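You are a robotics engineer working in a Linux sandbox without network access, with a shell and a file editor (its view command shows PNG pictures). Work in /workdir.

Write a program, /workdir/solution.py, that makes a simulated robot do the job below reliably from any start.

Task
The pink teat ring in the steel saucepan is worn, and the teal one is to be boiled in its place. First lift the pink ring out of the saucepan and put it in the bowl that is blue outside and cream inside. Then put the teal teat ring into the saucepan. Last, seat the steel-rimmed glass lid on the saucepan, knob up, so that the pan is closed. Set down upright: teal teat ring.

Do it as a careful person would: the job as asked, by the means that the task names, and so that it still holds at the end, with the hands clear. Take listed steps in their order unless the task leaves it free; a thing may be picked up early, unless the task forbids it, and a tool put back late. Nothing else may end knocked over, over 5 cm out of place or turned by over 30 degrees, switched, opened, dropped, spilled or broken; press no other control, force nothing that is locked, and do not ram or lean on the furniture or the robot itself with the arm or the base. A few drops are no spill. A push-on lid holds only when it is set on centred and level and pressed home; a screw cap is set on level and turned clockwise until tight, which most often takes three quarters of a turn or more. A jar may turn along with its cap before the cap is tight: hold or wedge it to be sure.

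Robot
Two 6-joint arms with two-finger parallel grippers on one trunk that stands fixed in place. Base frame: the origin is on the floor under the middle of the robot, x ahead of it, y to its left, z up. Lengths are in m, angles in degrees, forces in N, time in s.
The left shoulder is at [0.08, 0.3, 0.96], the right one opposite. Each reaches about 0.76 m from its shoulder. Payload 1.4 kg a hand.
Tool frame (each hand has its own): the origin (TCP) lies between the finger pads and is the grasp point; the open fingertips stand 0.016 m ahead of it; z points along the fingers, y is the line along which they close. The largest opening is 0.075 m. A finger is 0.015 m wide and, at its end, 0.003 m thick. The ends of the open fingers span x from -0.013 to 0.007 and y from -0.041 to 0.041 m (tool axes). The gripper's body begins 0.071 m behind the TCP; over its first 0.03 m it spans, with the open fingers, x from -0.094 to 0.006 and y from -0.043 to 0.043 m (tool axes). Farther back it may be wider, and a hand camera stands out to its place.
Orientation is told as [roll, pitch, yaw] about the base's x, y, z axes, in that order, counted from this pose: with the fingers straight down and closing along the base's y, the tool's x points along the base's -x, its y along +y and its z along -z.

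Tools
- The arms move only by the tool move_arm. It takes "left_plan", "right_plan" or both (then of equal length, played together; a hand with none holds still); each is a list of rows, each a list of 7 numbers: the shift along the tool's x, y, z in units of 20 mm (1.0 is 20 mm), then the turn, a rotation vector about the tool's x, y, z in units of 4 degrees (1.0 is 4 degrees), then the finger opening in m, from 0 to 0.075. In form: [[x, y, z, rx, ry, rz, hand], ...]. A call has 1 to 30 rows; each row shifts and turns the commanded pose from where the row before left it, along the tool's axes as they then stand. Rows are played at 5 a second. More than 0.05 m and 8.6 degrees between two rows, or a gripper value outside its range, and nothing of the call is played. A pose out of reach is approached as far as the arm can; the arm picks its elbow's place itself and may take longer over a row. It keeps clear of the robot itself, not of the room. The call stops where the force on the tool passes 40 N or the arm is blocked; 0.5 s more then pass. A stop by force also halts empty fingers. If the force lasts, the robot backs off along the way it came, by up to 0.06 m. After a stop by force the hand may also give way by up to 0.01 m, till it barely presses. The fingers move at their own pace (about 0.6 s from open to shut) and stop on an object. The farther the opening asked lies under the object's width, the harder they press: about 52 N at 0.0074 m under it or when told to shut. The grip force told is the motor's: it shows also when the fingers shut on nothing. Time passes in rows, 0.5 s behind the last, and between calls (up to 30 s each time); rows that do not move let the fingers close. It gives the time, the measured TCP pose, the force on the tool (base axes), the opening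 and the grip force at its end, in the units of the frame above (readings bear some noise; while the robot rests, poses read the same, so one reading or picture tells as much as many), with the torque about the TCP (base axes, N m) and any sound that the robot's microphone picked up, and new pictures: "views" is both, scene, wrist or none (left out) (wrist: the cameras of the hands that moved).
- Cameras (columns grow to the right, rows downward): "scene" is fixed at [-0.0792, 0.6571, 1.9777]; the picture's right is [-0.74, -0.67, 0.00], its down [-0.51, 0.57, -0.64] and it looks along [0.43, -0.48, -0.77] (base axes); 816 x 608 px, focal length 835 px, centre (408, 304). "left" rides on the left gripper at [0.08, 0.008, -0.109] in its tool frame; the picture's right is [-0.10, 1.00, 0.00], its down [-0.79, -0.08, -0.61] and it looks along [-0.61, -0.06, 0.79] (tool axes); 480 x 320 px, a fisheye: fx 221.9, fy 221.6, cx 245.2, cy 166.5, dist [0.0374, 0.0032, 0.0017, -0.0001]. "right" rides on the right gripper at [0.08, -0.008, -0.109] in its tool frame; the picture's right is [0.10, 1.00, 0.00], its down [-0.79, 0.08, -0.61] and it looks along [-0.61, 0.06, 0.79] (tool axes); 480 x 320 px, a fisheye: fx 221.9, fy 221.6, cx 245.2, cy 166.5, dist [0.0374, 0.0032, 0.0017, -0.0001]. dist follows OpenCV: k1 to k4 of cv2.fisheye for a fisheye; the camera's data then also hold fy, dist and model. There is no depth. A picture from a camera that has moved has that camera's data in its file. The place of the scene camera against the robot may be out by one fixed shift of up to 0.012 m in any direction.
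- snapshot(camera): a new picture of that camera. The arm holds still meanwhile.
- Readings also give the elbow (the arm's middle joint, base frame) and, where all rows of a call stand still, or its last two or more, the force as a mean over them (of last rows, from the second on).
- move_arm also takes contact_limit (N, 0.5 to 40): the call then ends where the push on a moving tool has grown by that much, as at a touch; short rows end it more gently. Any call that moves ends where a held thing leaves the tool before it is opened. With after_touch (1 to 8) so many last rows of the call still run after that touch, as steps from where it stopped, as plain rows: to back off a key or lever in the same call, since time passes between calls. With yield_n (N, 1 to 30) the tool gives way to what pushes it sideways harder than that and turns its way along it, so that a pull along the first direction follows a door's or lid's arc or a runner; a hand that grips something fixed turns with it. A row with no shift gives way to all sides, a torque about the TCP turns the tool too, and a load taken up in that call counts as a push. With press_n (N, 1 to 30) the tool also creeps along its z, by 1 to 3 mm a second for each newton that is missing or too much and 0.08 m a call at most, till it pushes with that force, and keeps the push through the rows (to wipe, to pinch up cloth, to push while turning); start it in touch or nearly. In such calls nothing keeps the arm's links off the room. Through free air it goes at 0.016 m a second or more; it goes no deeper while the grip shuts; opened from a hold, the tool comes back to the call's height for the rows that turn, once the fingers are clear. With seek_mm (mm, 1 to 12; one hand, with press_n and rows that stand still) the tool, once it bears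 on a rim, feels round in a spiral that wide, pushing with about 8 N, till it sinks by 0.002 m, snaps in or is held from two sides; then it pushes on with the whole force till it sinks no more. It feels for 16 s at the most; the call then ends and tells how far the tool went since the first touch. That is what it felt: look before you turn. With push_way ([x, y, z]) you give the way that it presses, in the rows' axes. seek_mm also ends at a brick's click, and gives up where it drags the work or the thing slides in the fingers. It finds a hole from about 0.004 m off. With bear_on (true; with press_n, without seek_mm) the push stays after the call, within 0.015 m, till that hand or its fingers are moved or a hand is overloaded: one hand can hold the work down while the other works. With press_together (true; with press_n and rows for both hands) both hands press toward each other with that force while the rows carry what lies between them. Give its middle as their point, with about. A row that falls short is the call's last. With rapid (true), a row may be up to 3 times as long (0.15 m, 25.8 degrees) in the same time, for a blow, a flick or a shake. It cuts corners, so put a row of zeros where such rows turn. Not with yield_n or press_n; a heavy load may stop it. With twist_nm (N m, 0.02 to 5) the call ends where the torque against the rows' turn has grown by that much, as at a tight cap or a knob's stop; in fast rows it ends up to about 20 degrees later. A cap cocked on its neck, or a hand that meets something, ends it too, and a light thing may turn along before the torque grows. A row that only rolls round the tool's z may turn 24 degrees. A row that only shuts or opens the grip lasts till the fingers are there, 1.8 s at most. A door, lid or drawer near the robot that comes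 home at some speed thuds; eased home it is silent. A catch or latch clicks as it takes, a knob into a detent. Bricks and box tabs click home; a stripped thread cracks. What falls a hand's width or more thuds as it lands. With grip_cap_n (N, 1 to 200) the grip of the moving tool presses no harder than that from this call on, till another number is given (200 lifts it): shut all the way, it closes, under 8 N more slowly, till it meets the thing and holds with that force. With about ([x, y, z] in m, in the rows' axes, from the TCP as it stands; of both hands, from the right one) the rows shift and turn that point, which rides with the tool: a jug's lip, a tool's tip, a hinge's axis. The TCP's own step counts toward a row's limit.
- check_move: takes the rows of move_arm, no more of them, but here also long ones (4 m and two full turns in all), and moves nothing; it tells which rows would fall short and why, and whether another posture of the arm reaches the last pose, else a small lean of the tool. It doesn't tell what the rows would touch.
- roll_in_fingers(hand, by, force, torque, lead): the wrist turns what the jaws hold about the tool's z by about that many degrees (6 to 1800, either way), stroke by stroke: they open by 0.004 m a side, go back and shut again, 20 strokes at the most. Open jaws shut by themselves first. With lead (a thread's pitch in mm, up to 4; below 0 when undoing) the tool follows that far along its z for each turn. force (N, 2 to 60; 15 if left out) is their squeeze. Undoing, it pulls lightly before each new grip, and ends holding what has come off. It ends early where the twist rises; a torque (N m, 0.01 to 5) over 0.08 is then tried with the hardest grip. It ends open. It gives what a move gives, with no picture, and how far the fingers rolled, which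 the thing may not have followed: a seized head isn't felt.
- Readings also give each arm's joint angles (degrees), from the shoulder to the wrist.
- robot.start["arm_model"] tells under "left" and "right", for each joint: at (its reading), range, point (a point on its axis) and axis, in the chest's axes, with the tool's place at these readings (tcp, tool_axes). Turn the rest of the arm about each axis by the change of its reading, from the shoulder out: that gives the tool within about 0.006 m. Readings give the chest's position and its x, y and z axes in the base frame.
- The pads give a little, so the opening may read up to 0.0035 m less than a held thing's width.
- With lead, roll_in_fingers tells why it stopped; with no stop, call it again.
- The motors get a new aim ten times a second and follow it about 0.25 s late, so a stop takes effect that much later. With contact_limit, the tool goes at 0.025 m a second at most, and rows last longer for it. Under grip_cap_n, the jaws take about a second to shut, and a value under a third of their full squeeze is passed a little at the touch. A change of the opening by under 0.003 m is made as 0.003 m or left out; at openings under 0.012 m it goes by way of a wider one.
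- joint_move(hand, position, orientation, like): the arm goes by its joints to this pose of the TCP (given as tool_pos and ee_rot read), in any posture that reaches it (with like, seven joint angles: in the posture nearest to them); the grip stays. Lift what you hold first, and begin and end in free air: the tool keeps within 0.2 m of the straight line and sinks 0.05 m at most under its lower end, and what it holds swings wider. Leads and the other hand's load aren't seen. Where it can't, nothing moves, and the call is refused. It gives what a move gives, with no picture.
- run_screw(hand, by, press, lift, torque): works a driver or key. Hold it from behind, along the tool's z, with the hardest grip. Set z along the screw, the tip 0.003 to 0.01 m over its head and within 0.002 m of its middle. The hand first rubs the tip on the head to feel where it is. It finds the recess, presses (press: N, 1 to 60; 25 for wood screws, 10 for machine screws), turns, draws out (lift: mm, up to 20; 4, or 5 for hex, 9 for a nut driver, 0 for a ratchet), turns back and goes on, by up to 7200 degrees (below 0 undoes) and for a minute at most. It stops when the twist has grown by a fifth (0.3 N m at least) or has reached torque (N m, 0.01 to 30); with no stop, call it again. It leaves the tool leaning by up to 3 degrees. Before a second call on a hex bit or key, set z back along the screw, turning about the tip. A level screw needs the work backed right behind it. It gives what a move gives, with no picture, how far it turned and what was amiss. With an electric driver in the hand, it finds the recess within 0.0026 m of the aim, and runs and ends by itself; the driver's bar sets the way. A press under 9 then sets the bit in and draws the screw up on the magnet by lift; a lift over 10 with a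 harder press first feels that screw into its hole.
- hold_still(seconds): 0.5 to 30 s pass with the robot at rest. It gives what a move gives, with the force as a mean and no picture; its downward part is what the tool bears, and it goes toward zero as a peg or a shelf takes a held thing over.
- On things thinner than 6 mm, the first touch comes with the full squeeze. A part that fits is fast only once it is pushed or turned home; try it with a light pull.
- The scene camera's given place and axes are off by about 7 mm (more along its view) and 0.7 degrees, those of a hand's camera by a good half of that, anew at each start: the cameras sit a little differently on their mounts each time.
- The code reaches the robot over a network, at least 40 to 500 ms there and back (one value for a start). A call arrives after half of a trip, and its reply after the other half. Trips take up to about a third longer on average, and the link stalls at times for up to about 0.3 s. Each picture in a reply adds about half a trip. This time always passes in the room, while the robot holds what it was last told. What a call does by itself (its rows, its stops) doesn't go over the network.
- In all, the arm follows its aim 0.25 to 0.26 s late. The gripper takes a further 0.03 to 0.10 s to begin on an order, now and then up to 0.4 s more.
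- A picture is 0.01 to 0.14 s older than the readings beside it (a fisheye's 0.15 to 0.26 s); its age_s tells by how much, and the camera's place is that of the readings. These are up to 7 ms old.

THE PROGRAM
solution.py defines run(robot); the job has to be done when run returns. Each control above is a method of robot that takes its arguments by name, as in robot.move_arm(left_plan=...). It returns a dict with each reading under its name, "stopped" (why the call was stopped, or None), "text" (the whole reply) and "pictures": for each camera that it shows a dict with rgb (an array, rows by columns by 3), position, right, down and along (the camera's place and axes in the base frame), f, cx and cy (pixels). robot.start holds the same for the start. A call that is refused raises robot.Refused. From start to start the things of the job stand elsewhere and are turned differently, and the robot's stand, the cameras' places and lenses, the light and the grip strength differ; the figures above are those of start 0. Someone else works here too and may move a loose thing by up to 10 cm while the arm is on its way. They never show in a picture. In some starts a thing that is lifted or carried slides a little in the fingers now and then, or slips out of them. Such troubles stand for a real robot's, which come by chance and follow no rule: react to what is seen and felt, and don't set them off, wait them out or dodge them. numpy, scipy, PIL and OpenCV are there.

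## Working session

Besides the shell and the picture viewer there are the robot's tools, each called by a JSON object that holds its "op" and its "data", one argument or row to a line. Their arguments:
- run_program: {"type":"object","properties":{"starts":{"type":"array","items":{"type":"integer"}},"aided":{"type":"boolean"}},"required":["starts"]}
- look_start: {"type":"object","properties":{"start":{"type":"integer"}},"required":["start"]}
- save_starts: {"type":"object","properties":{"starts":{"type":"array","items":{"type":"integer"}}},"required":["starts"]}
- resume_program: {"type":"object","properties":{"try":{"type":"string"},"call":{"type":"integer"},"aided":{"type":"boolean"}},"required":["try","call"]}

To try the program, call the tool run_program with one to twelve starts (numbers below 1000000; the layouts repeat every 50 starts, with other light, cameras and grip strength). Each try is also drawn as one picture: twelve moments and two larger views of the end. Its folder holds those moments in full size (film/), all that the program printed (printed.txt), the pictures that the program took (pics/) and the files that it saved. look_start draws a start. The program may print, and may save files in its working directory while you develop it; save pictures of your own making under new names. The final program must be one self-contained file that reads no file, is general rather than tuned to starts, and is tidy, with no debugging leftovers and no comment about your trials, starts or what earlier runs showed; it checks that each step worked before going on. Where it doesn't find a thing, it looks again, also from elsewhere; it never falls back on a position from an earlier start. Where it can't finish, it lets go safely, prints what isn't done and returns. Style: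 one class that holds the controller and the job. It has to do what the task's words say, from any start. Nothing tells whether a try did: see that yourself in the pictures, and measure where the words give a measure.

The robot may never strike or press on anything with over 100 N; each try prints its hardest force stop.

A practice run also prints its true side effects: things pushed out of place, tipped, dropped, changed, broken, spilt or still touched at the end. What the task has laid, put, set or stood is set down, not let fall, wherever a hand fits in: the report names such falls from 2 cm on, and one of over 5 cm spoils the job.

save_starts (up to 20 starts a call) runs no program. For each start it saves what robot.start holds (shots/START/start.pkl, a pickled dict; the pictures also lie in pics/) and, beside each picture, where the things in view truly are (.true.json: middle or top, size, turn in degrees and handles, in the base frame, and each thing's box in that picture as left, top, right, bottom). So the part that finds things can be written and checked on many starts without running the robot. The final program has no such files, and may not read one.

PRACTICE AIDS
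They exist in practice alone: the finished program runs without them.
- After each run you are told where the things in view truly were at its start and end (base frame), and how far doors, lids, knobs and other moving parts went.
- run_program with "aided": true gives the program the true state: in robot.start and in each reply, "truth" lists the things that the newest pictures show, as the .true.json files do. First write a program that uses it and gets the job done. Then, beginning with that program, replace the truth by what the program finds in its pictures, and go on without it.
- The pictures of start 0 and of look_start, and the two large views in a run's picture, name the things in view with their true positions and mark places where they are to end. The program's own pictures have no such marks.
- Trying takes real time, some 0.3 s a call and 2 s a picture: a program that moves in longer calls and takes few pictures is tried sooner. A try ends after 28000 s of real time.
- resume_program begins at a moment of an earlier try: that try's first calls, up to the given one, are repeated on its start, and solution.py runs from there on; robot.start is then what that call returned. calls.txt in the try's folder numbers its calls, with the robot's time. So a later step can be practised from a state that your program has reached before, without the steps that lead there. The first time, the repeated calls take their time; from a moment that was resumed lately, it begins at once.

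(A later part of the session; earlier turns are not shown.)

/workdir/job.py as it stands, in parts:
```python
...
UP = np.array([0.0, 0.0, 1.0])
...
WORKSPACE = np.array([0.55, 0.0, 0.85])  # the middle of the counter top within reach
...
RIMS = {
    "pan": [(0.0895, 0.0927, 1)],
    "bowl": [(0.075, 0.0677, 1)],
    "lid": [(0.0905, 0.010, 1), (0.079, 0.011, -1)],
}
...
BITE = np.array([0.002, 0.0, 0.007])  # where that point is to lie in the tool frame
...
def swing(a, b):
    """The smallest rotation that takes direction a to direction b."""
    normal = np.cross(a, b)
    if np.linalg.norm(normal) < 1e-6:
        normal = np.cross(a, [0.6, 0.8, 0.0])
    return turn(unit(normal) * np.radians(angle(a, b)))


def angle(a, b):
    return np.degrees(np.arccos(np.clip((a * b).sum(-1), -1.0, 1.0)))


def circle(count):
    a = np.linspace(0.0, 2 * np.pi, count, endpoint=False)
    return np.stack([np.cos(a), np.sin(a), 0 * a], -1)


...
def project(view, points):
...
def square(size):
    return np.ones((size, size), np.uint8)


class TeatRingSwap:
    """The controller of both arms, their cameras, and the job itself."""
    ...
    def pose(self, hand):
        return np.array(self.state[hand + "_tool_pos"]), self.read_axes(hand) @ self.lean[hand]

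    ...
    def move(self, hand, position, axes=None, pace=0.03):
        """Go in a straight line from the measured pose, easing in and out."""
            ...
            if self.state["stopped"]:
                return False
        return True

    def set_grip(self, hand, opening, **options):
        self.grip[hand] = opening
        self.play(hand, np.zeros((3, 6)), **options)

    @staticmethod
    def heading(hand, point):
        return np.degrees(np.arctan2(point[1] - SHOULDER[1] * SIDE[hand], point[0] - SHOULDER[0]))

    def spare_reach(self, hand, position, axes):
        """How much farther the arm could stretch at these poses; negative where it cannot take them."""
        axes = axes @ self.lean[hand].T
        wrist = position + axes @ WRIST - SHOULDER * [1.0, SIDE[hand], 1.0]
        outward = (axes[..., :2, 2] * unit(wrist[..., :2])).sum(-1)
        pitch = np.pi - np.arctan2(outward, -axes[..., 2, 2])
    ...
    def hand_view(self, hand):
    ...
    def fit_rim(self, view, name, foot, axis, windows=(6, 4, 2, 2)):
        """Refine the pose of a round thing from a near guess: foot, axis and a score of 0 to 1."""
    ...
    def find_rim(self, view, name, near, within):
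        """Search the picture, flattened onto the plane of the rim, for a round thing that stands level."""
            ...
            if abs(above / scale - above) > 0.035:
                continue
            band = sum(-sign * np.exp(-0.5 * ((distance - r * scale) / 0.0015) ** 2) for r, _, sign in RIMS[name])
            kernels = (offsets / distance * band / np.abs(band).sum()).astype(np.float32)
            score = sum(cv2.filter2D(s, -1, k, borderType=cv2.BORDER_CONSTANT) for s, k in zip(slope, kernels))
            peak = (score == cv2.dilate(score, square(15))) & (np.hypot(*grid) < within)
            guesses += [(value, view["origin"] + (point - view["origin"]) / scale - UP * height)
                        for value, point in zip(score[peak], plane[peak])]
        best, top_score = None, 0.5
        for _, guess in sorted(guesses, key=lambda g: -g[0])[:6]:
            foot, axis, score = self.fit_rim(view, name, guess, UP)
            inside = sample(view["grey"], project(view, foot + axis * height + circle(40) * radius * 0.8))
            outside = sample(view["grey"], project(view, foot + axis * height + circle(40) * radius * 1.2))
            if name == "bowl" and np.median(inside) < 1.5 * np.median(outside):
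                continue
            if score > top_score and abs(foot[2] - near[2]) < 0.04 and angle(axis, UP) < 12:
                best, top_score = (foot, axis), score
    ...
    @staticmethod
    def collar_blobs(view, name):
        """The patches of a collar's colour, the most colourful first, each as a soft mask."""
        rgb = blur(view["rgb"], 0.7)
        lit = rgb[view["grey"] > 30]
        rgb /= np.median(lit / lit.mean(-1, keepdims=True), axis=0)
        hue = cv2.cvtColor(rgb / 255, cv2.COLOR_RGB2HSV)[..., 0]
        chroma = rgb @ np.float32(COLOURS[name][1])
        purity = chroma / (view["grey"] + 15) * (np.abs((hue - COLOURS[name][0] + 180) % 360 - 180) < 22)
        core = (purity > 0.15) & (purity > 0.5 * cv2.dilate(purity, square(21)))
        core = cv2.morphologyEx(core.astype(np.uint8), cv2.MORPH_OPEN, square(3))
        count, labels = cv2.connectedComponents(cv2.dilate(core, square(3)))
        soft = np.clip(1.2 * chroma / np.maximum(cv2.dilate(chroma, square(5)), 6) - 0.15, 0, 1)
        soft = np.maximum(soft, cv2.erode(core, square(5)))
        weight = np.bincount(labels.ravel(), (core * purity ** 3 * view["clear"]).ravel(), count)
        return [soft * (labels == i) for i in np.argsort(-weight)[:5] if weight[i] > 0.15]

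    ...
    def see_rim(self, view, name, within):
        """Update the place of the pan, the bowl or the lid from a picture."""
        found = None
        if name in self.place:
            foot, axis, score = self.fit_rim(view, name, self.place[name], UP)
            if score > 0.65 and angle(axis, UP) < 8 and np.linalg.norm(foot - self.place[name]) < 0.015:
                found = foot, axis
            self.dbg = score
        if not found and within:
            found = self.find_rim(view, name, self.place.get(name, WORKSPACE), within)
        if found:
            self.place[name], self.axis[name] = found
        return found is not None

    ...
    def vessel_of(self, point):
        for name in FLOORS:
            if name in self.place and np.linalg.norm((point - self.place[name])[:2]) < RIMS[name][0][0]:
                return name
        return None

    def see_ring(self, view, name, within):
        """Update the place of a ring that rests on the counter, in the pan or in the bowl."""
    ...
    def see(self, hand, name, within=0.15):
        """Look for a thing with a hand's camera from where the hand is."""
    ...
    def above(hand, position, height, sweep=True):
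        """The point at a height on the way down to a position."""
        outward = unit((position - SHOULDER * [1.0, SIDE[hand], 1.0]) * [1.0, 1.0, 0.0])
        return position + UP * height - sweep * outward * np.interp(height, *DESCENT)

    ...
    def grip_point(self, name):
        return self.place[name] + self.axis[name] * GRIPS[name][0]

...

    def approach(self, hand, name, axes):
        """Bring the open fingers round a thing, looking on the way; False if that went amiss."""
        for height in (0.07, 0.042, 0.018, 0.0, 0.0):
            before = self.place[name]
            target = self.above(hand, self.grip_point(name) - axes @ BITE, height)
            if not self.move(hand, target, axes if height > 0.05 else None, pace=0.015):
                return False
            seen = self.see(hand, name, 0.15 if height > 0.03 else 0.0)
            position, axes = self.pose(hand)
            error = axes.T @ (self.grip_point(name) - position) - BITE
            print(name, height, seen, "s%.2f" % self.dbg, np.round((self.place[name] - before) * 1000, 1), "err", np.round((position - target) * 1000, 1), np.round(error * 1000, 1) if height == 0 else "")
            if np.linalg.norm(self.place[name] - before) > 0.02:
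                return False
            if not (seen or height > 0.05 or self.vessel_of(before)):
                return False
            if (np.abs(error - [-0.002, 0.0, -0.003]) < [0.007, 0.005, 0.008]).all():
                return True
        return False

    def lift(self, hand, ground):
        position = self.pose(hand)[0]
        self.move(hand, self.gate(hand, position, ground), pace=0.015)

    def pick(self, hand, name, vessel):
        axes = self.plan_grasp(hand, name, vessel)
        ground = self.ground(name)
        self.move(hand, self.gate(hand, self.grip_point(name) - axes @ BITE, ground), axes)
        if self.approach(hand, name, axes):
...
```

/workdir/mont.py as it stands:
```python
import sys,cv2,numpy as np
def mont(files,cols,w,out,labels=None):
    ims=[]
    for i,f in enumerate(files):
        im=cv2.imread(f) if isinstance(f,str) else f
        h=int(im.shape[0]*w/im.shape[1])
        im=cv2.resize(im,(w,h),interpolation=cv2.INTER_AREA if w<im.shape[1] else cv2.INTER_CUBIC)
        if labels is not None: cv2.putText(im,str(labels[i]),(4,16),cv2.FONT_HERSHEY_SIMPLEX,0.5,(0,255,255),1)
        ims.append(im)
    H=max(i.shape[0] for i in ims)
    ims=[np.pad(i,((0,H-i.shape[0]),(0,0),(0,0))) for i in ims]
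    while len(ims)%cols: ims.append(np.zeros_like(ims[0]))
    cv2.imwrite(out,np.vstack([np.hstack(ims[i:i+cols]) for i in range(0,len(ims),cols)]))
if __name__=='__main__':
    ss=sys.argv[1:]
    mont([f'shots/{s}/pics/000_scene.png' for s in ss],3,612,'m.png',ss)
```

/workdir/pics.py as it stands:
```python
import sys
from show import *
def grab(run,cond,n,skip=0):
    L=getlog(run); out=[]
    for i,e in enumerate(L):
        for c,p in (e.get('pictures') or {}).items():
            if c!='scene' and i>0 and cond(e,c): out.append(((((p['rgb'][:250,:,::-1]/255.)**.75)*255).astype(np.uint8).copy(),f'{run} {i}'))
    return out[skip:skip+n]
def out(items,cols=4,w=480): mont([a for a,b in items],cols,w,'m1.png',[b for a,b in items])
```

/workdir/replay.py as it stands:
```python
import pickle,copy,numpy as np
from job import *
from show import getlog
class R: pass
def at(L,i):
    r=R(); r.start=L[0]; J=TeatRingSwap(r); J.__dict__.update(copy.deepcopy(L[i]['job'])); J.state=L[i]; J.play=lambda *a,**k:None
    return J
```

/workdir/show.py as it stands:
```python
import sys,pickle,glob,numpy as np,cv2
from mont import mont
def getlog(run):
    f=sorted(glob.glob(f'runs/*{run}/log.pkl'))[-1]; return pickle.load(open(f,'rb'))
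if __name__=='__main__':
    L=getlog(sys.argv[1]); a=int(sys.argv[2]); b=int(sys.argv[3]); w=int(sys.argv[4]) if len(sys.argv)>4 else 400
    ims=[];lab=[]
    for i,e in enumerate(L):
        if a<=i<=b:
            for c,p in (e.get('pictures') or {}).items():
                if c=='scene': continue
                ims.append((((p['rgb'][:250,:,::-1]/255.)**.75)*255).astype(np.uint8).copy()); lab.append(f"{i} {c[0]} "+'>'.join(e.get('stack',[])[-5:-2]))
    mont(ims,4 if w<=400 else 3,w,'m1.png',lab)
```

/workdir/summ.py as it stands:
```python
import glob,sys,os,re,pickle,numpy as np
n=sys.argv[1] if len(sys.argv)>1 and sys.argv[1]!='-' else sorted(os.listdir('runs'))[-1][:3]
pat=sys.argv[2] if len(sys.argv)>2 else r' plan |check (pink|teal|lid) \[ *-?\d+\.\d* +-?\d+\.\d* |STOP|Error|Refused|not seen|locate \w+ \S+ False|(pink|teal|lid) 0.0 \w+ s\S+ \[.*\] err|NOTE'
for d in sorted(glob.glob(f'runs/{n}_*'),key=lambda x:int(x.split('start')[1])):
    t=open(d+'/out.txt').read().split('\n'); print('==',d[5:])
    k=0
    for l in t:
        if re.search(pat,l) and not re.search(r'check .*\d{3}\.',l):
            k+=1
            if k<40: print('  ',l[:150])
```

View /workdir/m1.png

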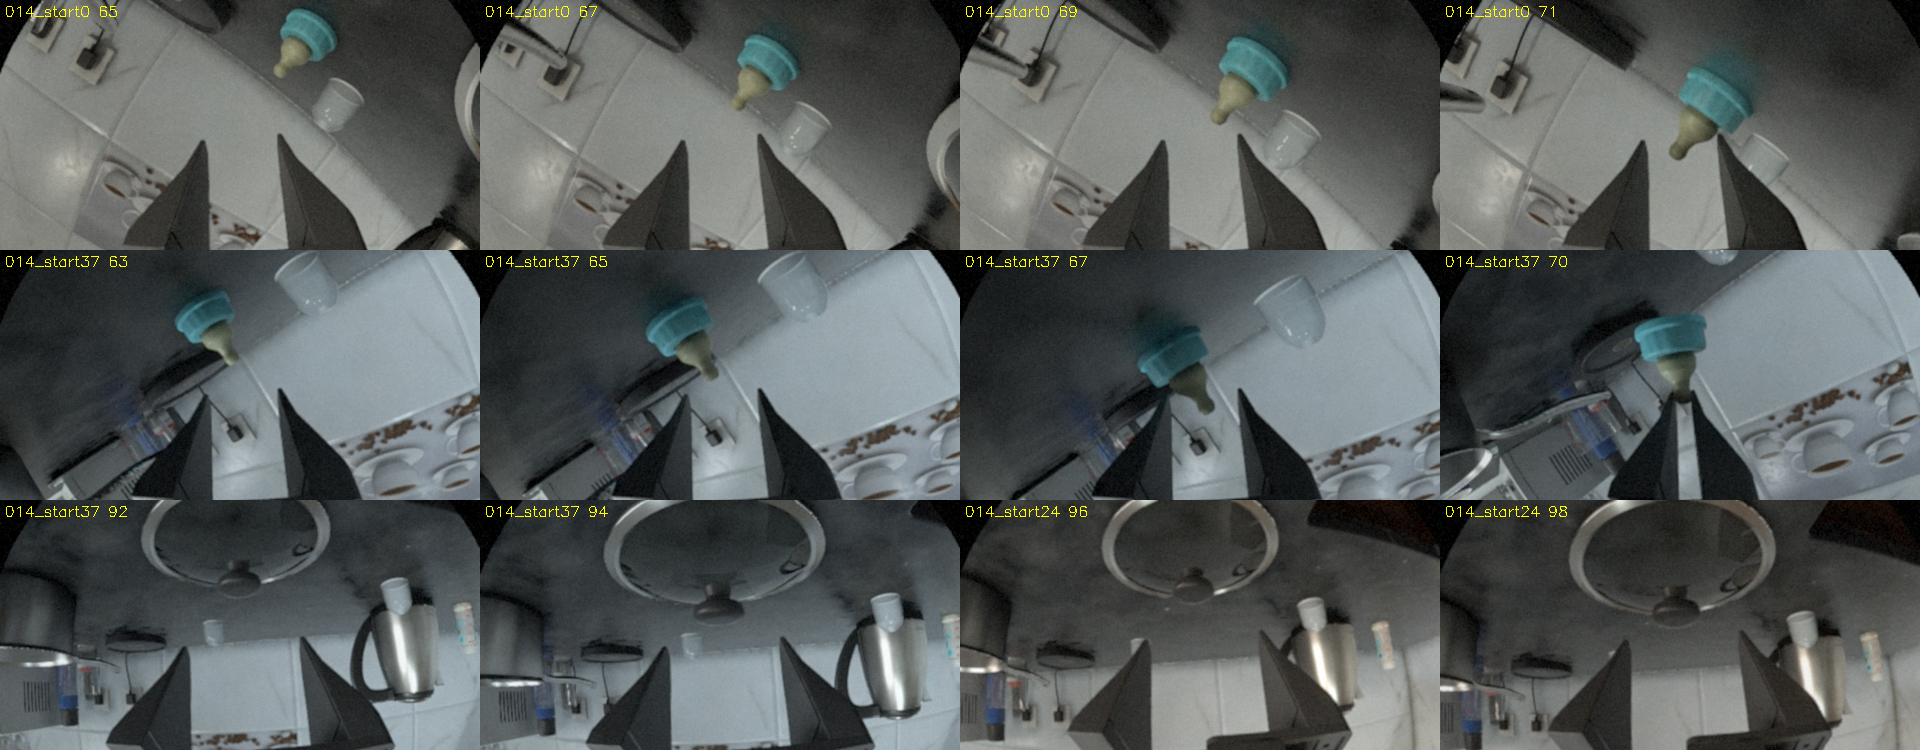

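```bash
cd /workdir && python - <<'E'
from replay import *
from mont import mont
ims=[]
for run,i in (('014_start37',92),('014_start37',96),('014_start24',100),('014_start15',None)):
    L=getlog(run)
    if i is None: i=[k for k,e in enumerate(L) if e.get('pictures') and 'approach' in e.get('stack',[]) and e['job']['grip']['left']>.07 and 'left' in e['pictures']][4]
    J=at(L,i); v=J.hand_view('left')
    f,a,s=J.fit_rim(v,'lid',J.place['lid'],UP); print(s,angle(a,UP),f-J.place['lid'])
    im=((v['rgb'][:190,90:400,::-1]/255.)**.7*255).astype(np.uint8); im=cv2.resize(im,None,fx=3,fy=3,interpolation=cv2.INTER_CUBIC)
    for (r,z),c in (((.0905,.010),(0,0,255)),((.079,.011),(0,255,0)),((.079,.0),(255,0,0))):
        for p in project(v,f+(circle(90)*r+UP*z)@swing(UP,a).T): cv2.circle(im,(int((p[0]-90+.5)*3),int((p[1]+.5)*3)),1,c,-1)
    ims.append(im)
mont(ims,2,930,'m1.png')
E
```

```text
0.7526315789473684 0.3417693691323105 [-0.00020982 -0.00163443  0.0045641 ]
0.5829787234042553 0.3809107101320356 [ 0.00035842 -0.00184806  0.00055204]
0.5407725321888412 0.9590069415289952 [ 0.00033263 -0.00096266  0.00044601]
0.5924170616113744 0.32984610268272585 [-0.00024657 -0.00084105  0.00038009]
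```

View /workdir/m1.png

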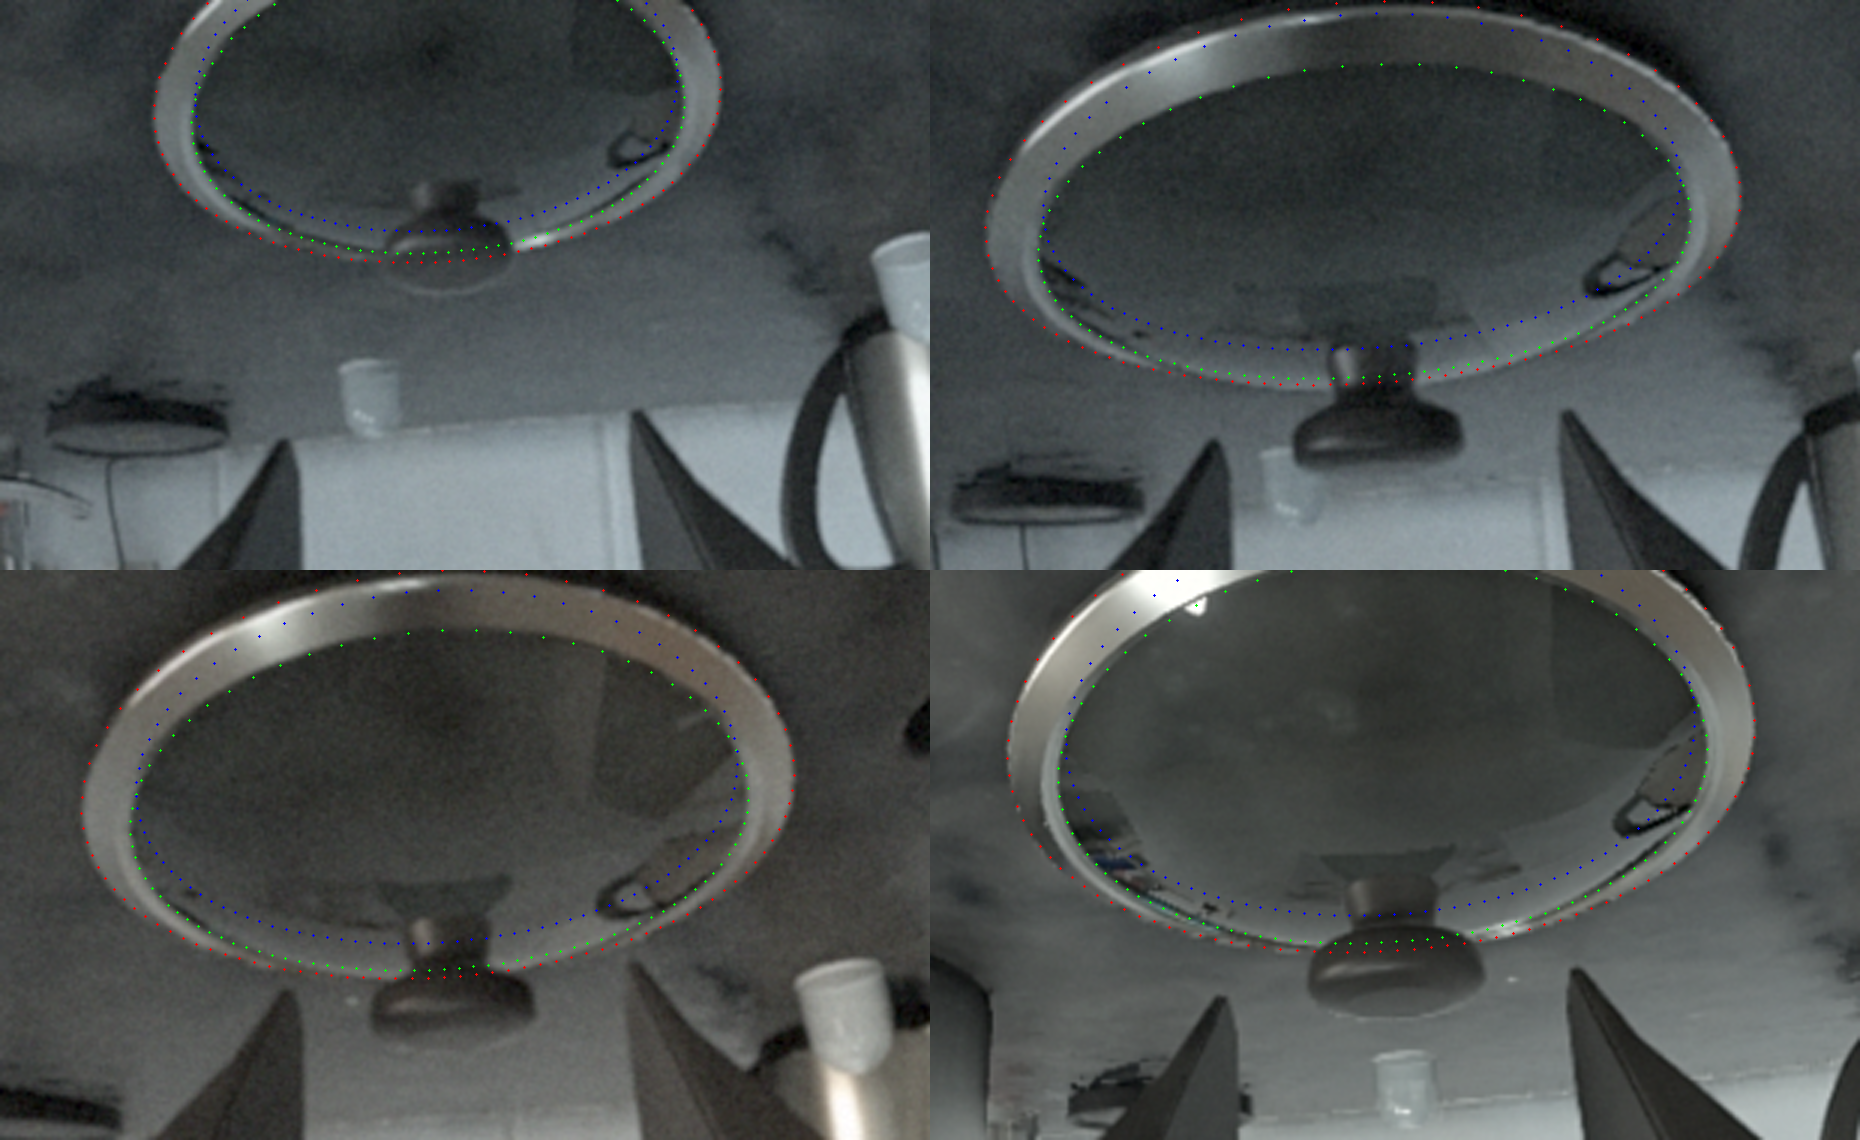

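```bash
cd /workdir && cat > t_close.py <<'E'
from replay import *
import job,glob
cases=[];rings=[]
for run in ('014_start37','014_start24','014_start15','014_start0','010_start44','010_start37','010_start1'):
    L=getlog(run); n=m=0
    for i,e in enumerate(L):
        if i and e.get('pictures') and 'approach' in e['stack']:
            h=list(e['pictures'])[0]
            if h=='left' and e['job']['grip']['left']>.07:
                n+=1
                if n<7: cases.append((run,i,at(L,i)))
            else:
                m+=1
                if m<9: rings.append((run,i,h,at(L,i)))
if __name__=='__main__':
  for rims in ([(0.0905,0.010,1),(0.079,0.011,-1)],[(0.090,0.010,1),(0.079,0.011,-1)],[(0.090,0.0105,1),(0.079,0.011,-1)],[(0.090,0.010,1),(0.0785,0.0115,-1)],[(0.090,0.010,1),(0.079,0.012,-1)]):
    job.RIMS['lid']=rims
    print(rims,np.round([J.fit_rim(J.hand_view('left'),'lid',J.place['lid'],UP)[2] for r,i,J in cases],2))
E
python t_close.py; python - <<'E'
import sys; sys.path.insert(0,'/workdir')
import os; os.chdir('/workdir')
from t_close import *
import inspect,textwrap
src=textwrap.dedent(inspect.getsource(TeatRingSwap.collar_blobs)).replace('@staticmethod\n','')
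for k in (0,0.3,0.4,0.5):
    ns=dict(vars(job)); exec(src.replace("square(21)))\n","square(21))) & (chroma > %g * cv2.dilate(chroma, square(21)))\n"%k,1),ns)
    TeatRingSwap.collar_blobs=staticmethod(ns['collar_blobs'])
    o=[]
    for r,i,h,J in rings:
        J=copy.copy(J); J.place=dict(J.place); J.axis=dict(J.axis); J.dbg=0; name='teal' if h=='left' else 'pink'
        b=J.place[name]; ok=J.see_ring(J.hand_view(h),name,0.0)
        if J.dbg and name=='teal': o.append('%.2f/%.0f'%(J.dbg,np.linalg.norm(J.place[name]-b)*1000))
    print(k,*o)
E
```

```text
[(0.0905, 0.01, 1), (0.079, 0.011, -1)] [0.75 0.61 0.58 0.75 0.61 0.57 0.43 0.76 0.54 0.82 0.78 0.58 0.82 0.1
 0.71 0.65 0.59 0.74]
[(0.09, 0.01, 1), (0.079, 0.011, -1)] [0.73 0.6  0.59 0.73 0.61 0.63 0.44 0.77 0.54 0.74 0.75 0.59 0.82 0.12
 0.71 0.62 0.6  0.74]
[(0.09, 0.0105, 1), (0.079, 0.011, -1)] [0.74 0.61 0.59 0.73 0.6  0.64 0.43 0.78 0.58 0.8  0.77 0.6  0.83 0.11
 0.7  0.66 0.59 0.76]
[(0.09, 0.01, 1), (0.0785, 0.0115, -1)] [0.76 0.57 0.53 0.72 0.58 0.55 0.44 0.75 0.53 0.8  0.76 0.54 0.78 0.12
 0.73 0.63 0.57 0.72]
[(0.09, 0.01, 1), (0.079, 0.012, -1)] [0.64 0.53 0.5  0.65 0.54 0.51 0.41 0.64 0.51 0.64 0.66 0.52 0.65 0.08
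 0.66 0.58 0.54 0.67]
0 0.92/5 0.92/2 0.78/1 0.70/6 0.92/7 0.92/2 0.91/2 0.81/1 0.90/3 0.89/1 0.90/1 0.89/2 0.93/7 0.83/1 0.79/1 0.63/0
0.3 0.92/6 0.94/1 0.81/3 0.70/6 0.92/7 0.92/2 0.93/3 0.81/1 0.91/6 0.92/2 0.92/3 0.93/3 0.94/7 0.94/2 0.95/4 0.63/0
0.4 0.91/6 0.92/2 0.93/5 0.69/3 0.91/8 0.91/4 0.92/4 0.81/1 0.90/9 0.92/3 0.91/5 0.92/4 0.94/6 0.94/3 0.95/5 0.60/0
0.5 0.88/8 0.90/4 0.90/7 0.68/0 0.89/11 0.89/6 0.91/6 0.79/5 0.84/19 0.86/10 0.81/10 0.90/6 0.93/5 0.93/4 0.94/6 0.55/0
```

```bash
cd /workdir && python - <<'E'
s=open('job.py').read()
def rep(a,b,n=1):
    global s
    assert s.count(a)==1,(s.count(a),a)
    s=s.replace(a,b)
a=s.index("    def approach(self"); b=s.index("    def lift(self")
s=s[:a]+'''    def approach(self, hand, name, axes):
        """Bring the open fingers round a thing, looking on the way; False if that went amiss."""
        sightings = 0
        for height in (0.07, 0.042, 0.018):
            before = self.place[name]
            target = self.above(hand, self.grip_point(name) - axes @ BITE, height)
            if not self.move(hand, target, axes if height > 0.05 else None, pace=0.015):
                return False
            seen = self.see(hand, name)
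            sightings += seen
            position, axes = self.pose(hand)
            print(name, height, seen, "s%.2f" % self.dbg, np.round((self.place[name] - before) * 1000, 1), "err", np.round((position - target) * 1000, 1))
            if np.linalg.norm(self.place[name] - before) > 0.02:
                return False
            if not (seen or self.vessel_of(before) or height > 0.05 or sightings > 1):
                return False
        for _ in range(2):
            if not self.move(hand, self.grip_point(name) - axes @ BITE, pace=0.015):
                return False
            position, axes = self.pose(hand)
            error = axes.T @ (self.grip_point(name) - position) - BITE
            print("NOTE", name, "final", np.round(error * 1000, 1))
            if (np.abs(error - [-0.002, 0.0, -0.003]) < [0.007, 0.005, 0.008]).all():
                return True
        return False

'''+s[b:]
rep('''        found = None
        if name in self.place:
            foot, axis, score = self.fit_rim(view, name, self.place[name], UP)
''','''        near, found = self.place.get(name, WORKSPACE), None
        if view["origin"][2] < near[2] + RIMS[name][0][1] + 0.02:
            self.dbg = 0
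            return False
        if name in self.place:
            foot, axis, score = self.fit_rim(view, name, near, UP)
''')
rep("np.linalg.norm(foot - self.place[name]) < 0.015:","np.linalg.norm(foot - near) < 0.015:")
rep('''        if not found and within:
            found = self.find_rim(view, name, self.place.get(name, WORKSPACE), within)
''','''        found = found or self.find_rim(view, name, near, within)
''')
rep("best, top_score = None, 0.5","best, top_score = None, 0.48")
open('job.py','w').write(s)
E
```

```text
(no output)
```

{"op": "run_program", "data": {
  "starts": [0,40,17,15,25,19],
  "aided": true
}}

```text
start 0: the program ran to its end; ended at 184 s after 118 calls; force stops 0; side effects: none; picture: runs/015_start0/film.png
truly, at the start (base frame, m): teat ring middle [0.55, 0.08, 0.881], turned -90.0 degrees; cereal bowl middle [0.507, -0.217, 0.884], turned 0.0 degrees; teat ring middle [0.802, 0.216, 0.876], turned -11.0 degrees; saucepan middle [0.633, 0.08, 0.899], turned 0.0 degrees; saucepan lid middle [0.62, 0.315, 0.879], turned -136.0 degrees; top drawer middle [0.599, 0.247, 0.706], slid to 0.0 (shut 0.0, open 0.38); kitchen scale tare button middle [0.682, -0.329, 0.869], slid to -0.0 (shut 0.0, open 0.002); teat cover middle [0.687, 0.633, 0.875], turned -90.0 degrees; pan cupboard left door middle [0.419, -0.236, 0.454], turned to 0.0 degrees (shut 0.0, open 100.0)
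truly, at the end (base frame, m): teat ring middle [0.504, -0.217, 0.884], turned -117.0 degrees; cereal bowl middle [0.507, -0.217, 0.884], turned 0.0 degrees; teat ring middle [0.548, 0.081, 0.881], turned -40.0 degrees; saucepan middle [0.633, 0.08, 0.899], turned 0.0 degrees; saucepan lid middle [0.549, 0.081, 0.965], turned -163.0 degrees
truly, parts that move: top drawer slides from 0 (shut) to 380 (open) mm: 0 at the start, 0 to 0 on the way, 0 at the end; kitchen scale tare button slides from 0 (shut) to 2 (open) mm: -0 at the start, -0 to -0 on the way, -0 at the end; pan cupboard left door turns from 0 (shut) to 100 (open) degrees: 0 at the start, 0 to 0 on the way, 0 at the end; microwave door turns from 0 (shut) to 100 (open) degrees: 0 at the start, 0 to 0 on the way, 0 at the end; kettle switch turns from 0 (shut) to 14 (open) degrees: 0 at the start, 0 to 0 on the way, 0 at the end; middle drawer slides from 0 (shut) to 380 (open) mm: 0 at the start, 0 to 0 on the way, 0 at the end

start 40: the program ran to its end; ended at 229 s after 125 calls; force stops 0; side effects: none; picture: runs/015_start40/film.png
truly, at the start (base frame, m): teat ring middle [0.6, 0.03, 0.881], turned -90.0 degrees; cereal bowl middle [0.569, -0.283, 0.884], turned 120.0 degrees; teat ring middle [0.715, 0.294, 0.876], turned 40.0 degrees; saucepan middle [0.683, 0.03, 0.899], turned 0.0 degrees; saucepan lid middle [0.501, 0.348, 0.879], turned 171.0 degrees; top drawer middle [0.649, 0.197, 0.706], slid to 0.0 (shut 0.0, open 0.38); kitchen scale tare button middle [0.732, -0.379, 0.869], slid to -0.0 (shut 0.0, open 0.002); kitchen scale middle [0.815, -0.32, 0.859], turned -87.0 degrees; pan cupboard left door middle [0.469, -0.286, 0.454], turned to 0.0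 degrees (shut 0.0, open 100.0); teat cover middle [0.737, 0.583, 0.875], turned -90.0 degrees
truly, at the end (base frame, m): teat ring middle [0.569, -0.285, 0.884], turned -121.0 degrees; cereal bowl middle [0.569, -0.283, 0.884], turned 120.0 degrees; teat ring middle [0.594, 0.035, 0.881], turned 32.0 degrees; saucepan middle [0.683, 0.03, 0.899], turned 0.0 degrees; saucepan lid middle [0.601, 0.029, 0.965], turned 138.0 degrees
truly, parts that move: top drawer slides from 0 (shut) to 380 (open) mm: 0 at the start, 0 to 0 on the way, 0 at the end; kitchen scale tare button slides from 0 (shut) to 2 (open) mm: -0 at the start, -0 to -0 on the way, -0 at the end; pan cupboard left door turns from 0 (shut) to 100 (open) degrees: 0 at the start, 0 to 0 on the way, 0 at the end; microwave door turns from 0 (shut) to 100 (open) degrees: 0 at the start, 0 to 0 on the way, 0 at the end; kettle switch turns from 0 (shut) to 14 (open) degrees: 0 at the start, 0 to 0 on the way, 0 at the end; kettle lid turns from 0 (shut) to 85 (open) degrees: -0 at the start, -0 to -0 on the way, -0 at the end; middle drawer slides from 0 (shut) to 380 (open) mm: 0 at the start, 0 to 0 on the way, 0 at the end

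start 17: the program ran to its end; ended at 169 s after 116 calls; force stops 0; side effects: none; picture: runs/015_start17/film.png
truly, at the start (base frame, m): teat ring middle [0.55, -0.02, 0.881], turned -90.0 degrees; cereal bowl middle [0.492, -0.274, 0.884], turned -97.0 degrees; teat ring middle [0.762, 0.122, 0.876], turned -16.0 degrees; saucepan middle [0.633, -0.02, 0.899], turned 0.0 degrees; saucepan lid middle [0.642, 0.286, 0.879], turned -6.0 degrees; top drawer middle [0.599, 0.147, 0.706], slid to 0.0 (shut 0.0, open 0.38); teat cover middle [0.687, 0.533, 0.875], turned -90.0 degrees; kitchen scale tare button middle [0.682, -0.429, 0.869], slid to -0.0 (shut 0.0, open 0.002); pan cupboard left door middle [0.419, -0.336, 0.454], turned to 0.0 degrees (shut 0.0, open 100.0)
truly, at the end (base frame, m): teat ring middle [0.49, -0.272, 0.884], turned -115.0 degrees; cereal bowl middle [0.492, -0.274, 0.884], turned -97.0 degrees; teat ring middle [0.548, -0.019, 0.881], turned -56.0 degrees; saucepan middle [0.633, -0.02, 0.899], turned 0.0 degrees; saucepan lid middle [0.551, -0.02, 0.965], turned -38.0 degrees
truly, parts that move: top drawer slides from 0 (shut) to 380 (open) mm: 0 at the start, 0 to 0 on the way, 0 at the end; kitchen scale tare button slides from 0 (shut) to 2 (open) mm: -0 at the start, -0 to -0 on the way, -0 at the end; pan cupboard left door turns from 0 (shut) to 100 (open) degrees: 0 at the start, 0 to 0 on the way, 0 at the end; kettle switch turns from 0 (shut) to 14 (open) degrees: 0 at the start, 0 to 0 on the way, 0 at the end; middle drawer slides from 0 (shut) to 380 (open) mm: 0 at the start, 0 to 0 on the way, 0 at the end; kettle lid turns from 0 (shut) to 85 (open) degrees: -0 at the start, -0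 to -0 on the way, -0 at the end

start 15: the program ran to its end; ended at 168 s after 116 calls; force stops 0; side effects: none; picture: runs/015_start15/film.png
truly, at the start (base frame, m): teat ring middle [0.5, -0.02, 0.881], turned -90.0 degrees; cereal bowl middle [0.459, -0.295, 0.884], turned -97.0 degrees; teat ring middle [0.576, 0.129, 0.876], turned -101.0 degrees; saucepan middle [0.583, -0.02, 0.899], turned 0.0 degrees; saucepan lid middle [0.434, 0.3, 0.879], turned 128.0 degrees; top drawer middle [0.549, 0.147, 0.706], slid to 0.0 (shut 0.0, open 0.38); kitchen scale tare button middle [0.632, -0.429, 0.869], slid to -0.0 (shut 0.0, open 0.002); teat cover middle [0.637, 0.533, 0.875], turned -90.0 degrees; kitchen scale middle [0.715, -0.37, 0.859], turned -87.0 degrees; pan cupboard left door middle [0.369, -0.336, 0.454], turned to 0.0 degrees (shut 0.0, open 100.0)
truly, at the end (base frame, m): teat ring middle [0.462, -0.299, 0.884], turned -123.0 degrees; cereal bowl middle [0.459, -0.295, 0.884], turned -97.0 degrees; teat ring middle [0.493, -0.011, 0.881], turned -117.0 degrees; saucepan middle [0.583, -0.02, 0.899], turned 0.0 degrees; saucepan lid middle [0.5, -0.02, 0.965], turned 92.0 degrees; kitchen scale tare button middle [0.632, -0.429, 0.869], slid to -0.0 (shut 0.0, open 0.002)
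truly, parts that move: top drawer slides from 0 (shut) to 380 (open) mm: 0 at the start, 0 to 0 on the way, 0 at the end; kitchen scale tare button slides from 0 (shut) to 2 (open) mm: -0 at the start, -0 to -0 on the way, -0 at the end; pan cupboard left door turns from 0 (shut) to 100 (open) degrees: 0 at the start, 0 to 0 on the way, 0 at the end; microwave door turns from 0 (shut) to 100 (open) degrees: 0 at the start, 0 to 0 on the way, 0 at the end; middle drawer slides from 0 (shut) to 380 (open) mm: 0 at the start, 0 to 0 on the way, 0 at the end

start 25: the program ran to its end; ended at 289 s after 192 calls; force stops 0; side effects: none; picture: runs/015_start25/film.png
truly, at the start (base frame, m): teat ring middle [0.5, -0.07, 0.881], turned -90.0 degrees; cereal bowl middle [0.497, -0.323, 0.884], turned -88.0 degrees; teat ring middle [0.691, 0.079, 0.876], turned 70.0 degrees; saucepan middle [0.583, -0.07, 0.899], turned 0.0 degrees; saucepan lid middle [0.424, 0.257, 0.879], turned -121.0 degrees; top drawer middle [0.549, 0.097, 0.706], slid to 0.0 (shut 0.0, open 0.38); kitchen scale tare button middle [0.632, -0.479, 0.869], slid to -0.0 (shut 0.0, open 0.002); teat cover middle [0.637, 0.483, 0.875], turned -90.0 degrees; kitchen scale middle [0.715, -0.42, 0.859], turned -87.0 degrees; pan cupboard left door middle [0.369, -0.386, 0.454], turned to 0.0 degrees (shut 0.0, open 100.0)
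truly, at the end (base frame, m): teat ring middle [0.49, -0.322, 0.884], turned -136.0 degrees; cereal bowl middle [0.497, -0.323, 0.884], turned -88.0 degrees; teat ring middle [0.691, 0.079, 0.876], turned 70.0 degrees; saucepan middle [0.583, -0.07, 0.899], turned 0.0 degrees; saucepan lid middle [0.424, 0.257, 0.879], turned -121.0 degrees; kitchen scale tare button middle [0.632, -0.479, 0.869], slid to -0.0 (shut 0.0, open 0.002); kitchen scale middle [0.715, -0.42, 0.859], turned -87.0 degrees; measuring jug middle [0.83, -0.297, 0.922], turned -90.0 degrees; teat cover middle [0.637, 0.483, 0.875], turned -90.0 degrees
truly, parts that move: top drawer slides from 0 (shut) to 380 (open) mm: 0 at the start, 0 to 0 on the way, 0 at the end; kitchen scale tare button slides from 0 (shut) to 2 (open) mm: -0 at the start, -0 to -0 on the way, -0 at the end; pan cupboard left door turns from 0 (shut) to 100 (open) degrees: 0 at the start, 0 to 0 on the way, 0 at the end; kitchen timer dial turns from 0 (shut) to 355 (open) degrees: 0 at the start, 0 to 0 on the way, 0 at the end; microwave door turns from 0 (shut) to 100 (open) degrees: 0 at the start, 0 to 0 on the way, 0 at the end

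start 19: the program ran to its end; ended at 167 s after 115 calls; force stops 0; side effects: none; picture: runs/015_start19/film.png
truly, at the start (base frame, m): teat ring middle [0.5, 0.03, 0.881], turned -90.0 degrees; cereal bowl middle [0.444, -0.274, 0.884], turned 165.0 degrees; teat ring middle [0.726, 0.257, 0.876], turned -18.0 degrees; saucepan middle [0.583, 0.03, 0.899], turned 0.0 degrees; saucepan lid middle [0.403, 0.251, 0.879], turned -107.0 degrees; top drawer middle [0.549, 0.197, 0.706], slid to 0.0 (shut 0.0, open 0.38); kitchen scale tare button middle [0.632, -0.379, 0.869], slid to -0.0 (shut 0.0, open 0.002); kitchen scale middle [0.715, -0.32, 0.859], turned -87.0 degrees; pan cupboard left door middle [0.369, -0.286, 0.454], turned to 0.0 degrees (shut 0.0, open 100.0); teat cover middle [0.637, 0.583, 0.875], turned -90.0 degrees
truly, at the end (base frame, m): teat ring middle [0.443, -0.275, 0.884], turned -123.0 degrees; cereal bowl middle [0.444, -0.274, 0.884], turned 165.0 degrees; teat ring middle [0.494, 0.039, 0.881], turned -43.0 degrees; saucepan middle [0.583, 0.03, 0.899], turned 0.0 degrees; saucepan lid middle [0.501, 0.03, 0.965], turned -131.0 degrees; kitchen scale tare button middle [0.632, -0.379, 0.869], slid to -0.0 (shut 0.0, open 0.002)
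truly, parts that move: top drawer slides from 0 (shut) to 380 (open) mm: 0 at the start, 0 to 0 on the way, 0 at the end; kitchen scale tare button slides from 0 (shut) to 2 (open) mm: -0 at the start, -0 to -0 on the way, -0 at the end; pan cupboard left door turns from 0 (shut) to 100 (open) degrees: 0 at the start, 0 to 0 on the way, 0 at the end; microwave door turns from 0 (shut) to 100 (open) degrees: 0 at the start, 0 to 0 on the way, 0 at the end; kettle switch turns from 0 (shut) to 14 (open) degrees: 0 at the start, 0 to 0 on the way, 0 at the end; kettle lid turns from 0 (shut) to 85 (open) degrees: -0 at the start, -0 to -0 on the way, -0 at the end
```

```bash
cd /workdir && python summ.py
```

```text
== 015_start0
   pink plan 0.0 42.0 0.0 cost 9.7 reach 0.0184 room 0.0133
   NOTE pink final [-3.6  0.2  0.8]
   check pink [-4.3 -0.2 -0. ] 0.0
   teal plan 0.0 68.0 -45.0 cost 46.7 reach 0.0136 room 0.0157
   NOTE teal final [ 0.8 -0.5 -0.6]
     held not seen
   check teal [-1.6  0.3 -0.1] 0.0
   lid plan 0.0 36.0 0.0 cost 3.6 reach 0.0538 room 0.0552
   NOTE lid final [-0.3 -0.6 -0.8]
   check lid [-1.  -2.5 -3.7] 1.3
== 015_start15
   pink plan 0.0 22.0 0.0 cost 2.2 reach 0.0204 room 0.0288
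   NOTE pink final [-0.8  0.1  1. ]
   check pink [ 1.3 -3.7 -0. ] 0.0
   teal plan 0.0 28.0 0.0 cost 2.8 reach 0.0197 room 0.0226
   NOTE teal final [-0.2 -1.1 -0.7]
   check teal [-7.5  8.1 -0.1] 0.0
   lid plan 0.0 40.0 0.0 cost 4.0 reach 0.1823 room 0.0544
   NOTE lid final [-2.4 -0.6  1. ]
   check lid [-2.   0.6 -1.2] 0.9
== 015_start17
   pink plan 0.0 32.0 0.0 cost 3.2 reach 0.0202 room 0.0218
   NOTE pink final [-0.9  0.7 -1.2]
   check pink [-3.3  1.8 -0. ] 0.0
   teal plan 10.0 66.0 -35.0 cost 39.2 reach 0.0154 room 0.0130
   NOTE teal final [-3.4 -3.1  1.1]
     held not seen
   check teal [-2.7  0.9 -0.1] 0.0
   lid plan 0.0 48.0 0.0 cost 4.8 reach 0.0788 room 0.0526
   NOTE lid final [ 2.1 -0.  -0.1]
     held not seen
     held not seen
     held not seen
     held not seen
   check lid [-3.2 -2.9 -2.1] 1.1
== 015_start19
   pink plan 0.0 28.0 0.0 cost 2.8 reach 0.0187 room 0.0248
   NOTE pink final [ 1.6 -0.8  1.1]
   check pink [-2.5 -0.6 -0. ] 0.0
   teal plan 0.0 54.0 0.0 cost 11.4 reach 0.0174 room 0.0347
   NOTE teal final [-2.   0.4  0.1]
   check teal [-6.8  8.2 -0.1] 0.0
   lid plan 0.0 36.0 0.0 cost 3.6 reach 0.1792 room 0.0552
   NOTE lid final [ 0.3  0.1 -0.5]
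   check lid [ 0.9 -0.  -0.9] 0.6
== 015_start25
   locate pink 0.0 False s0.90 [ 3.8  3.4 -0.8]
   locate pink -75.0 False s1.00 [-25.8  15.   -7. ]
   locate pink 75.0 False s1.00 [  9.6 -36.1   7. ]
   locate pink 0.0 False s0.92 [ 23.9  24.1 -11.2]
   locate pink -75.0 False s1.00 [-31.4  13.6  -6. ]
   locate pink 75.0 False s1.00 [ 11.3 -40.9   9.3]
   pink plan -10.0 20.0 10.0 cost 6.0 reach 0.0251 room 0.0533
   NOTE pink final [ 3.2 -1.9 -0.4]
   pink plan -10.0 18.0 10.0 cost 5.2 reach 0.0215 room 0.0537
   NOTE pink final [-2.2  1.2 -6.9]
   check pink [-5.5  2.5 -0.1] 0.0
   pink plan 0.0 12.0 0.0 cost 38.3 reach 0.0443 room 0.0069
   NOTE pink final [ 0.5  0.2 -0.3]
   check pink [-2.   0.7 -0. ] 0.0
   pink plan 0.0 12.0 0.0 cost 12.2 reach 0.0432 room 0.0120
   NOTE pink final [-0.3 -0.2 -0.6]
   check pink [-7.2  0.8 -0. ] 0.0
   pink plan 10.0 12.0 5.0 cost 32.6 reach 0.0463 room 0.0078
   NOTE pink final [-0.6 -0.3 -1.7]
   check pink [-2.6  0.6 -0. ] 0.0
   pink plan -10.0 12.0 -10.0 cost 20.5 reach 0.0441 room 0.0108
   NOTE pink final [ 0.  -0.3  0.1]
   check pink [-7.4  1.6 -0. ] 0.0
       raise RuntimeError("failed")
   RuntimeError: failed
== 015_start40
   pink plan 0.0 42.0 0.0 cost 9.0 reach 0.0169 room 0.0136
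   NOTE pink final [-0.2 -0.4  0.5]
   check pink [-0.7 -2.3 -0. ] 0.0
   teal plan 0.0 46.0 0.0 cost 10.7 reach 0.0154 room 0.0337
   teal plan 0.0 64.0 20.0 cost 20.3 reach 0.0154 room 0.0155
   NOTE teal final [-4.  3.  1.]
     held not seen
   check teal [-8.2  5.5 -0. ] 0.0
   lid plan 0.0 50.0 0.0 cost 5.0 reach 0.1939 room 0.0482
   NOTE lid final [-0.3  0.3  0.6]
     held not seen
     held not seen
     held not seen
   check lid [-0.9 -3.8 -4.8] 0.9
```

```bash
cd /workdir && head -60 runs/015_start25/out.txt | cut -c1-120; python - <<'E'
from pics import *
it=grab('015_start25',lambda e,c:c=='right' and 'confirm' in e['stack'],12,2)
out(it)
E
```

```text
locate bowl 0.0 True s0.95 [19.9  2.2  2.2]
locate bowl 0.0 True s0.93 [-0.1 -0.2  0.1]
locate pan 0.0 True s0.92 [ 46.7 -28.3 -33.6]
locate pan 0.0 True s0.91 [-8.6  0.3  6.7]
locate pan 0.0 True s0.93 [-0.  0.  0.]
locate pink 0.0 False s0.90 [ 3.8  3.4 -0.8]
locate pink -75.0 False s1.00 [-25.8  15.   -7. ]
locate pink 75.0 False s1.00 [  9.6 -36.1   7. ]
locate pink 0.0 False s0.92 [ 23.9  24.1 -11.2]
locate pink -75.0 False s1.00 [-31.4  13.6  -6. ]
locate pink 75.0 False s1.00 [ 11.3 -40.9   9.3]
locate pink 0.0 True s0.90 [-0.1  6.  -1.5]
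locate pink 0.0 True s0.90 [-0.3 -0.1  0.3]
check pink [  1.8 259.8  -2.9] 0.0
pink plan -10.0 20.0 10.0 cost 6.0 reach 0.0251 room 0.0533
pink 0.07 True s0.91 [ 1.9 -3.6 -0.2] err [ 0.  -0.2  6.2]
pink 0.042 True s0.92 [ 2.5 -0.1 -1.6] err [-0.   0.5 -0.3]
pink 0.018 True s0.77 [ 5.2  0.6 -2.9] err [-3.1 -2.3 -4.6]
NOTE pink final [ 3.2 -1.9 -0.4]
locate pink 0.0 True s0.89 [-15.6   5.5   4. ]
locate pink 0.0 True s0.89 [-1.1 -0.8  1.5]
check pink [ -5.3 261.3  -2.1] 0.0
pink plan -10.0 18.0 10.0 cost 5.2 reach 0.0215 room 0.0537
pink 0.07 True s0.89 [ 5.7 -1.4 -5. ] err [ 0.1 -1.5  4. ]
pink 0.042 True s0.70 [ 9.4  0.8 -6.4] err [-3.3 -0.5 -5.1]
pink 0.018 True s0.93 [-12.7  -5.6  11.3] err [2.7 1.4 1.8]
NOTE pink final [-2.2  1.2 -6.9]
  held [-0.9  0.   4.3] [0.2 0.6] s0.95 0.0238
pink release 0.0 14.0 25.0 cost 0.4 reach 0.0531 room 0.0176 off 4.7
  held [-0.1 -1.3  3.3] [-1.6 -6.4] s0.93 0.0238
locate bowl 0.0 True s0.98 [-0.1 -1.   1.7]
pink release 0.0 12.0 25.0 cost 0.8 reach 0.0483 room 0.0174 off 6.7
  held [ 3.7 -1.5 -0.4] [ 5.8 -6.4] s0.92 0.0238
put 0.13 True s0.91 [-0.2  2.5 -0.2] err [ 2.6 -0.3 -4.8]
  held [ 3.4 -1.7  0.2] [ 5.8 -6.9] s0.93 0.0238
put 0.07 True s0.89 [ 0.8  1.6 -0.7] err [-0.2 -1.7  1. ]
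  held [ 2.2 -1.2  1.6] [ 3.2 -5.7] s0.95 0.0238
put 0.042 True s0.87 [ 1.1 -0.5  0.3] err [-0.3  1.3  7. ]
put 0.018 False s0.00 [0. 0. 0.] err [-0.2 -0.2  0.9]
put -0.002 False s0.00 [0. 0. 0.] err [-4.5  0.9 -0.7]
locate pink 0.0 True s0.85 [-7.5  3.  -0.1]
locate pink 0.0 True s0.86 [ 2.  -0.5 -0. ]
check pink [-5.5  2.5 -0.1] 0.0
pink plan 0.0 12.0 0.0 cost 38.3 reach 0.0443 room 0.0069
pink 0.07 True s0.86 [-0.9 -1.2 -0. ] err [ 0.3 -0.4  1.3]
pink 0.042 True s0.90 [ 0.  -1.2 -0. ] err [-0.5  0.3  2.3]
pink 0.018 True s0.90 [ 0.5 -0.3 -0.1] err [-2.6  1.1 -3.2]
NOTE pink final [ 0.5  0.2 -0.3]
  held [  0.   -0.1 -10.6] [2.4 2. ] s0.88 0.0119
pink release 0.0 14.0 5.0 cost 0.0 reach 0.0496 room 0.0185 off 0.9
  held [-0.8  0.3 -9.4] [-4.6  0.8] s0.91 0.0119
locate bowl 0.0 True s0.97 [-4.5 -1.8 -1.2]
  held [-0.9  0.2 -9.4] [-3.3  0.2] s0.90 0.0119
locate bowl 0.0 True s1.00 [-0.  -0.1  0. ]
pink release 0.0 10.0 5.0 cost 0.2 reach 0.0424 room 0.0172 off 0.8
  held [  0.4   0.2 -11.1] [ 3.6 -0.1] s0.90 0.0119
put 0.13 True s0.90 [2.  0.9 0.6] err [ 2.4  2.8 -4.4]
  held [ -0.1   0.4 -10. ] [-0.5  0.3] s0.91 0.0119
put 0.07 True s0.88 [ 1.2 -0.5 -0.3] err [-0.1  0.5 -1.2]
  held [-0.7  0.3 -9.9] [-2.5 -0.7] s0.93 0.0115
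```

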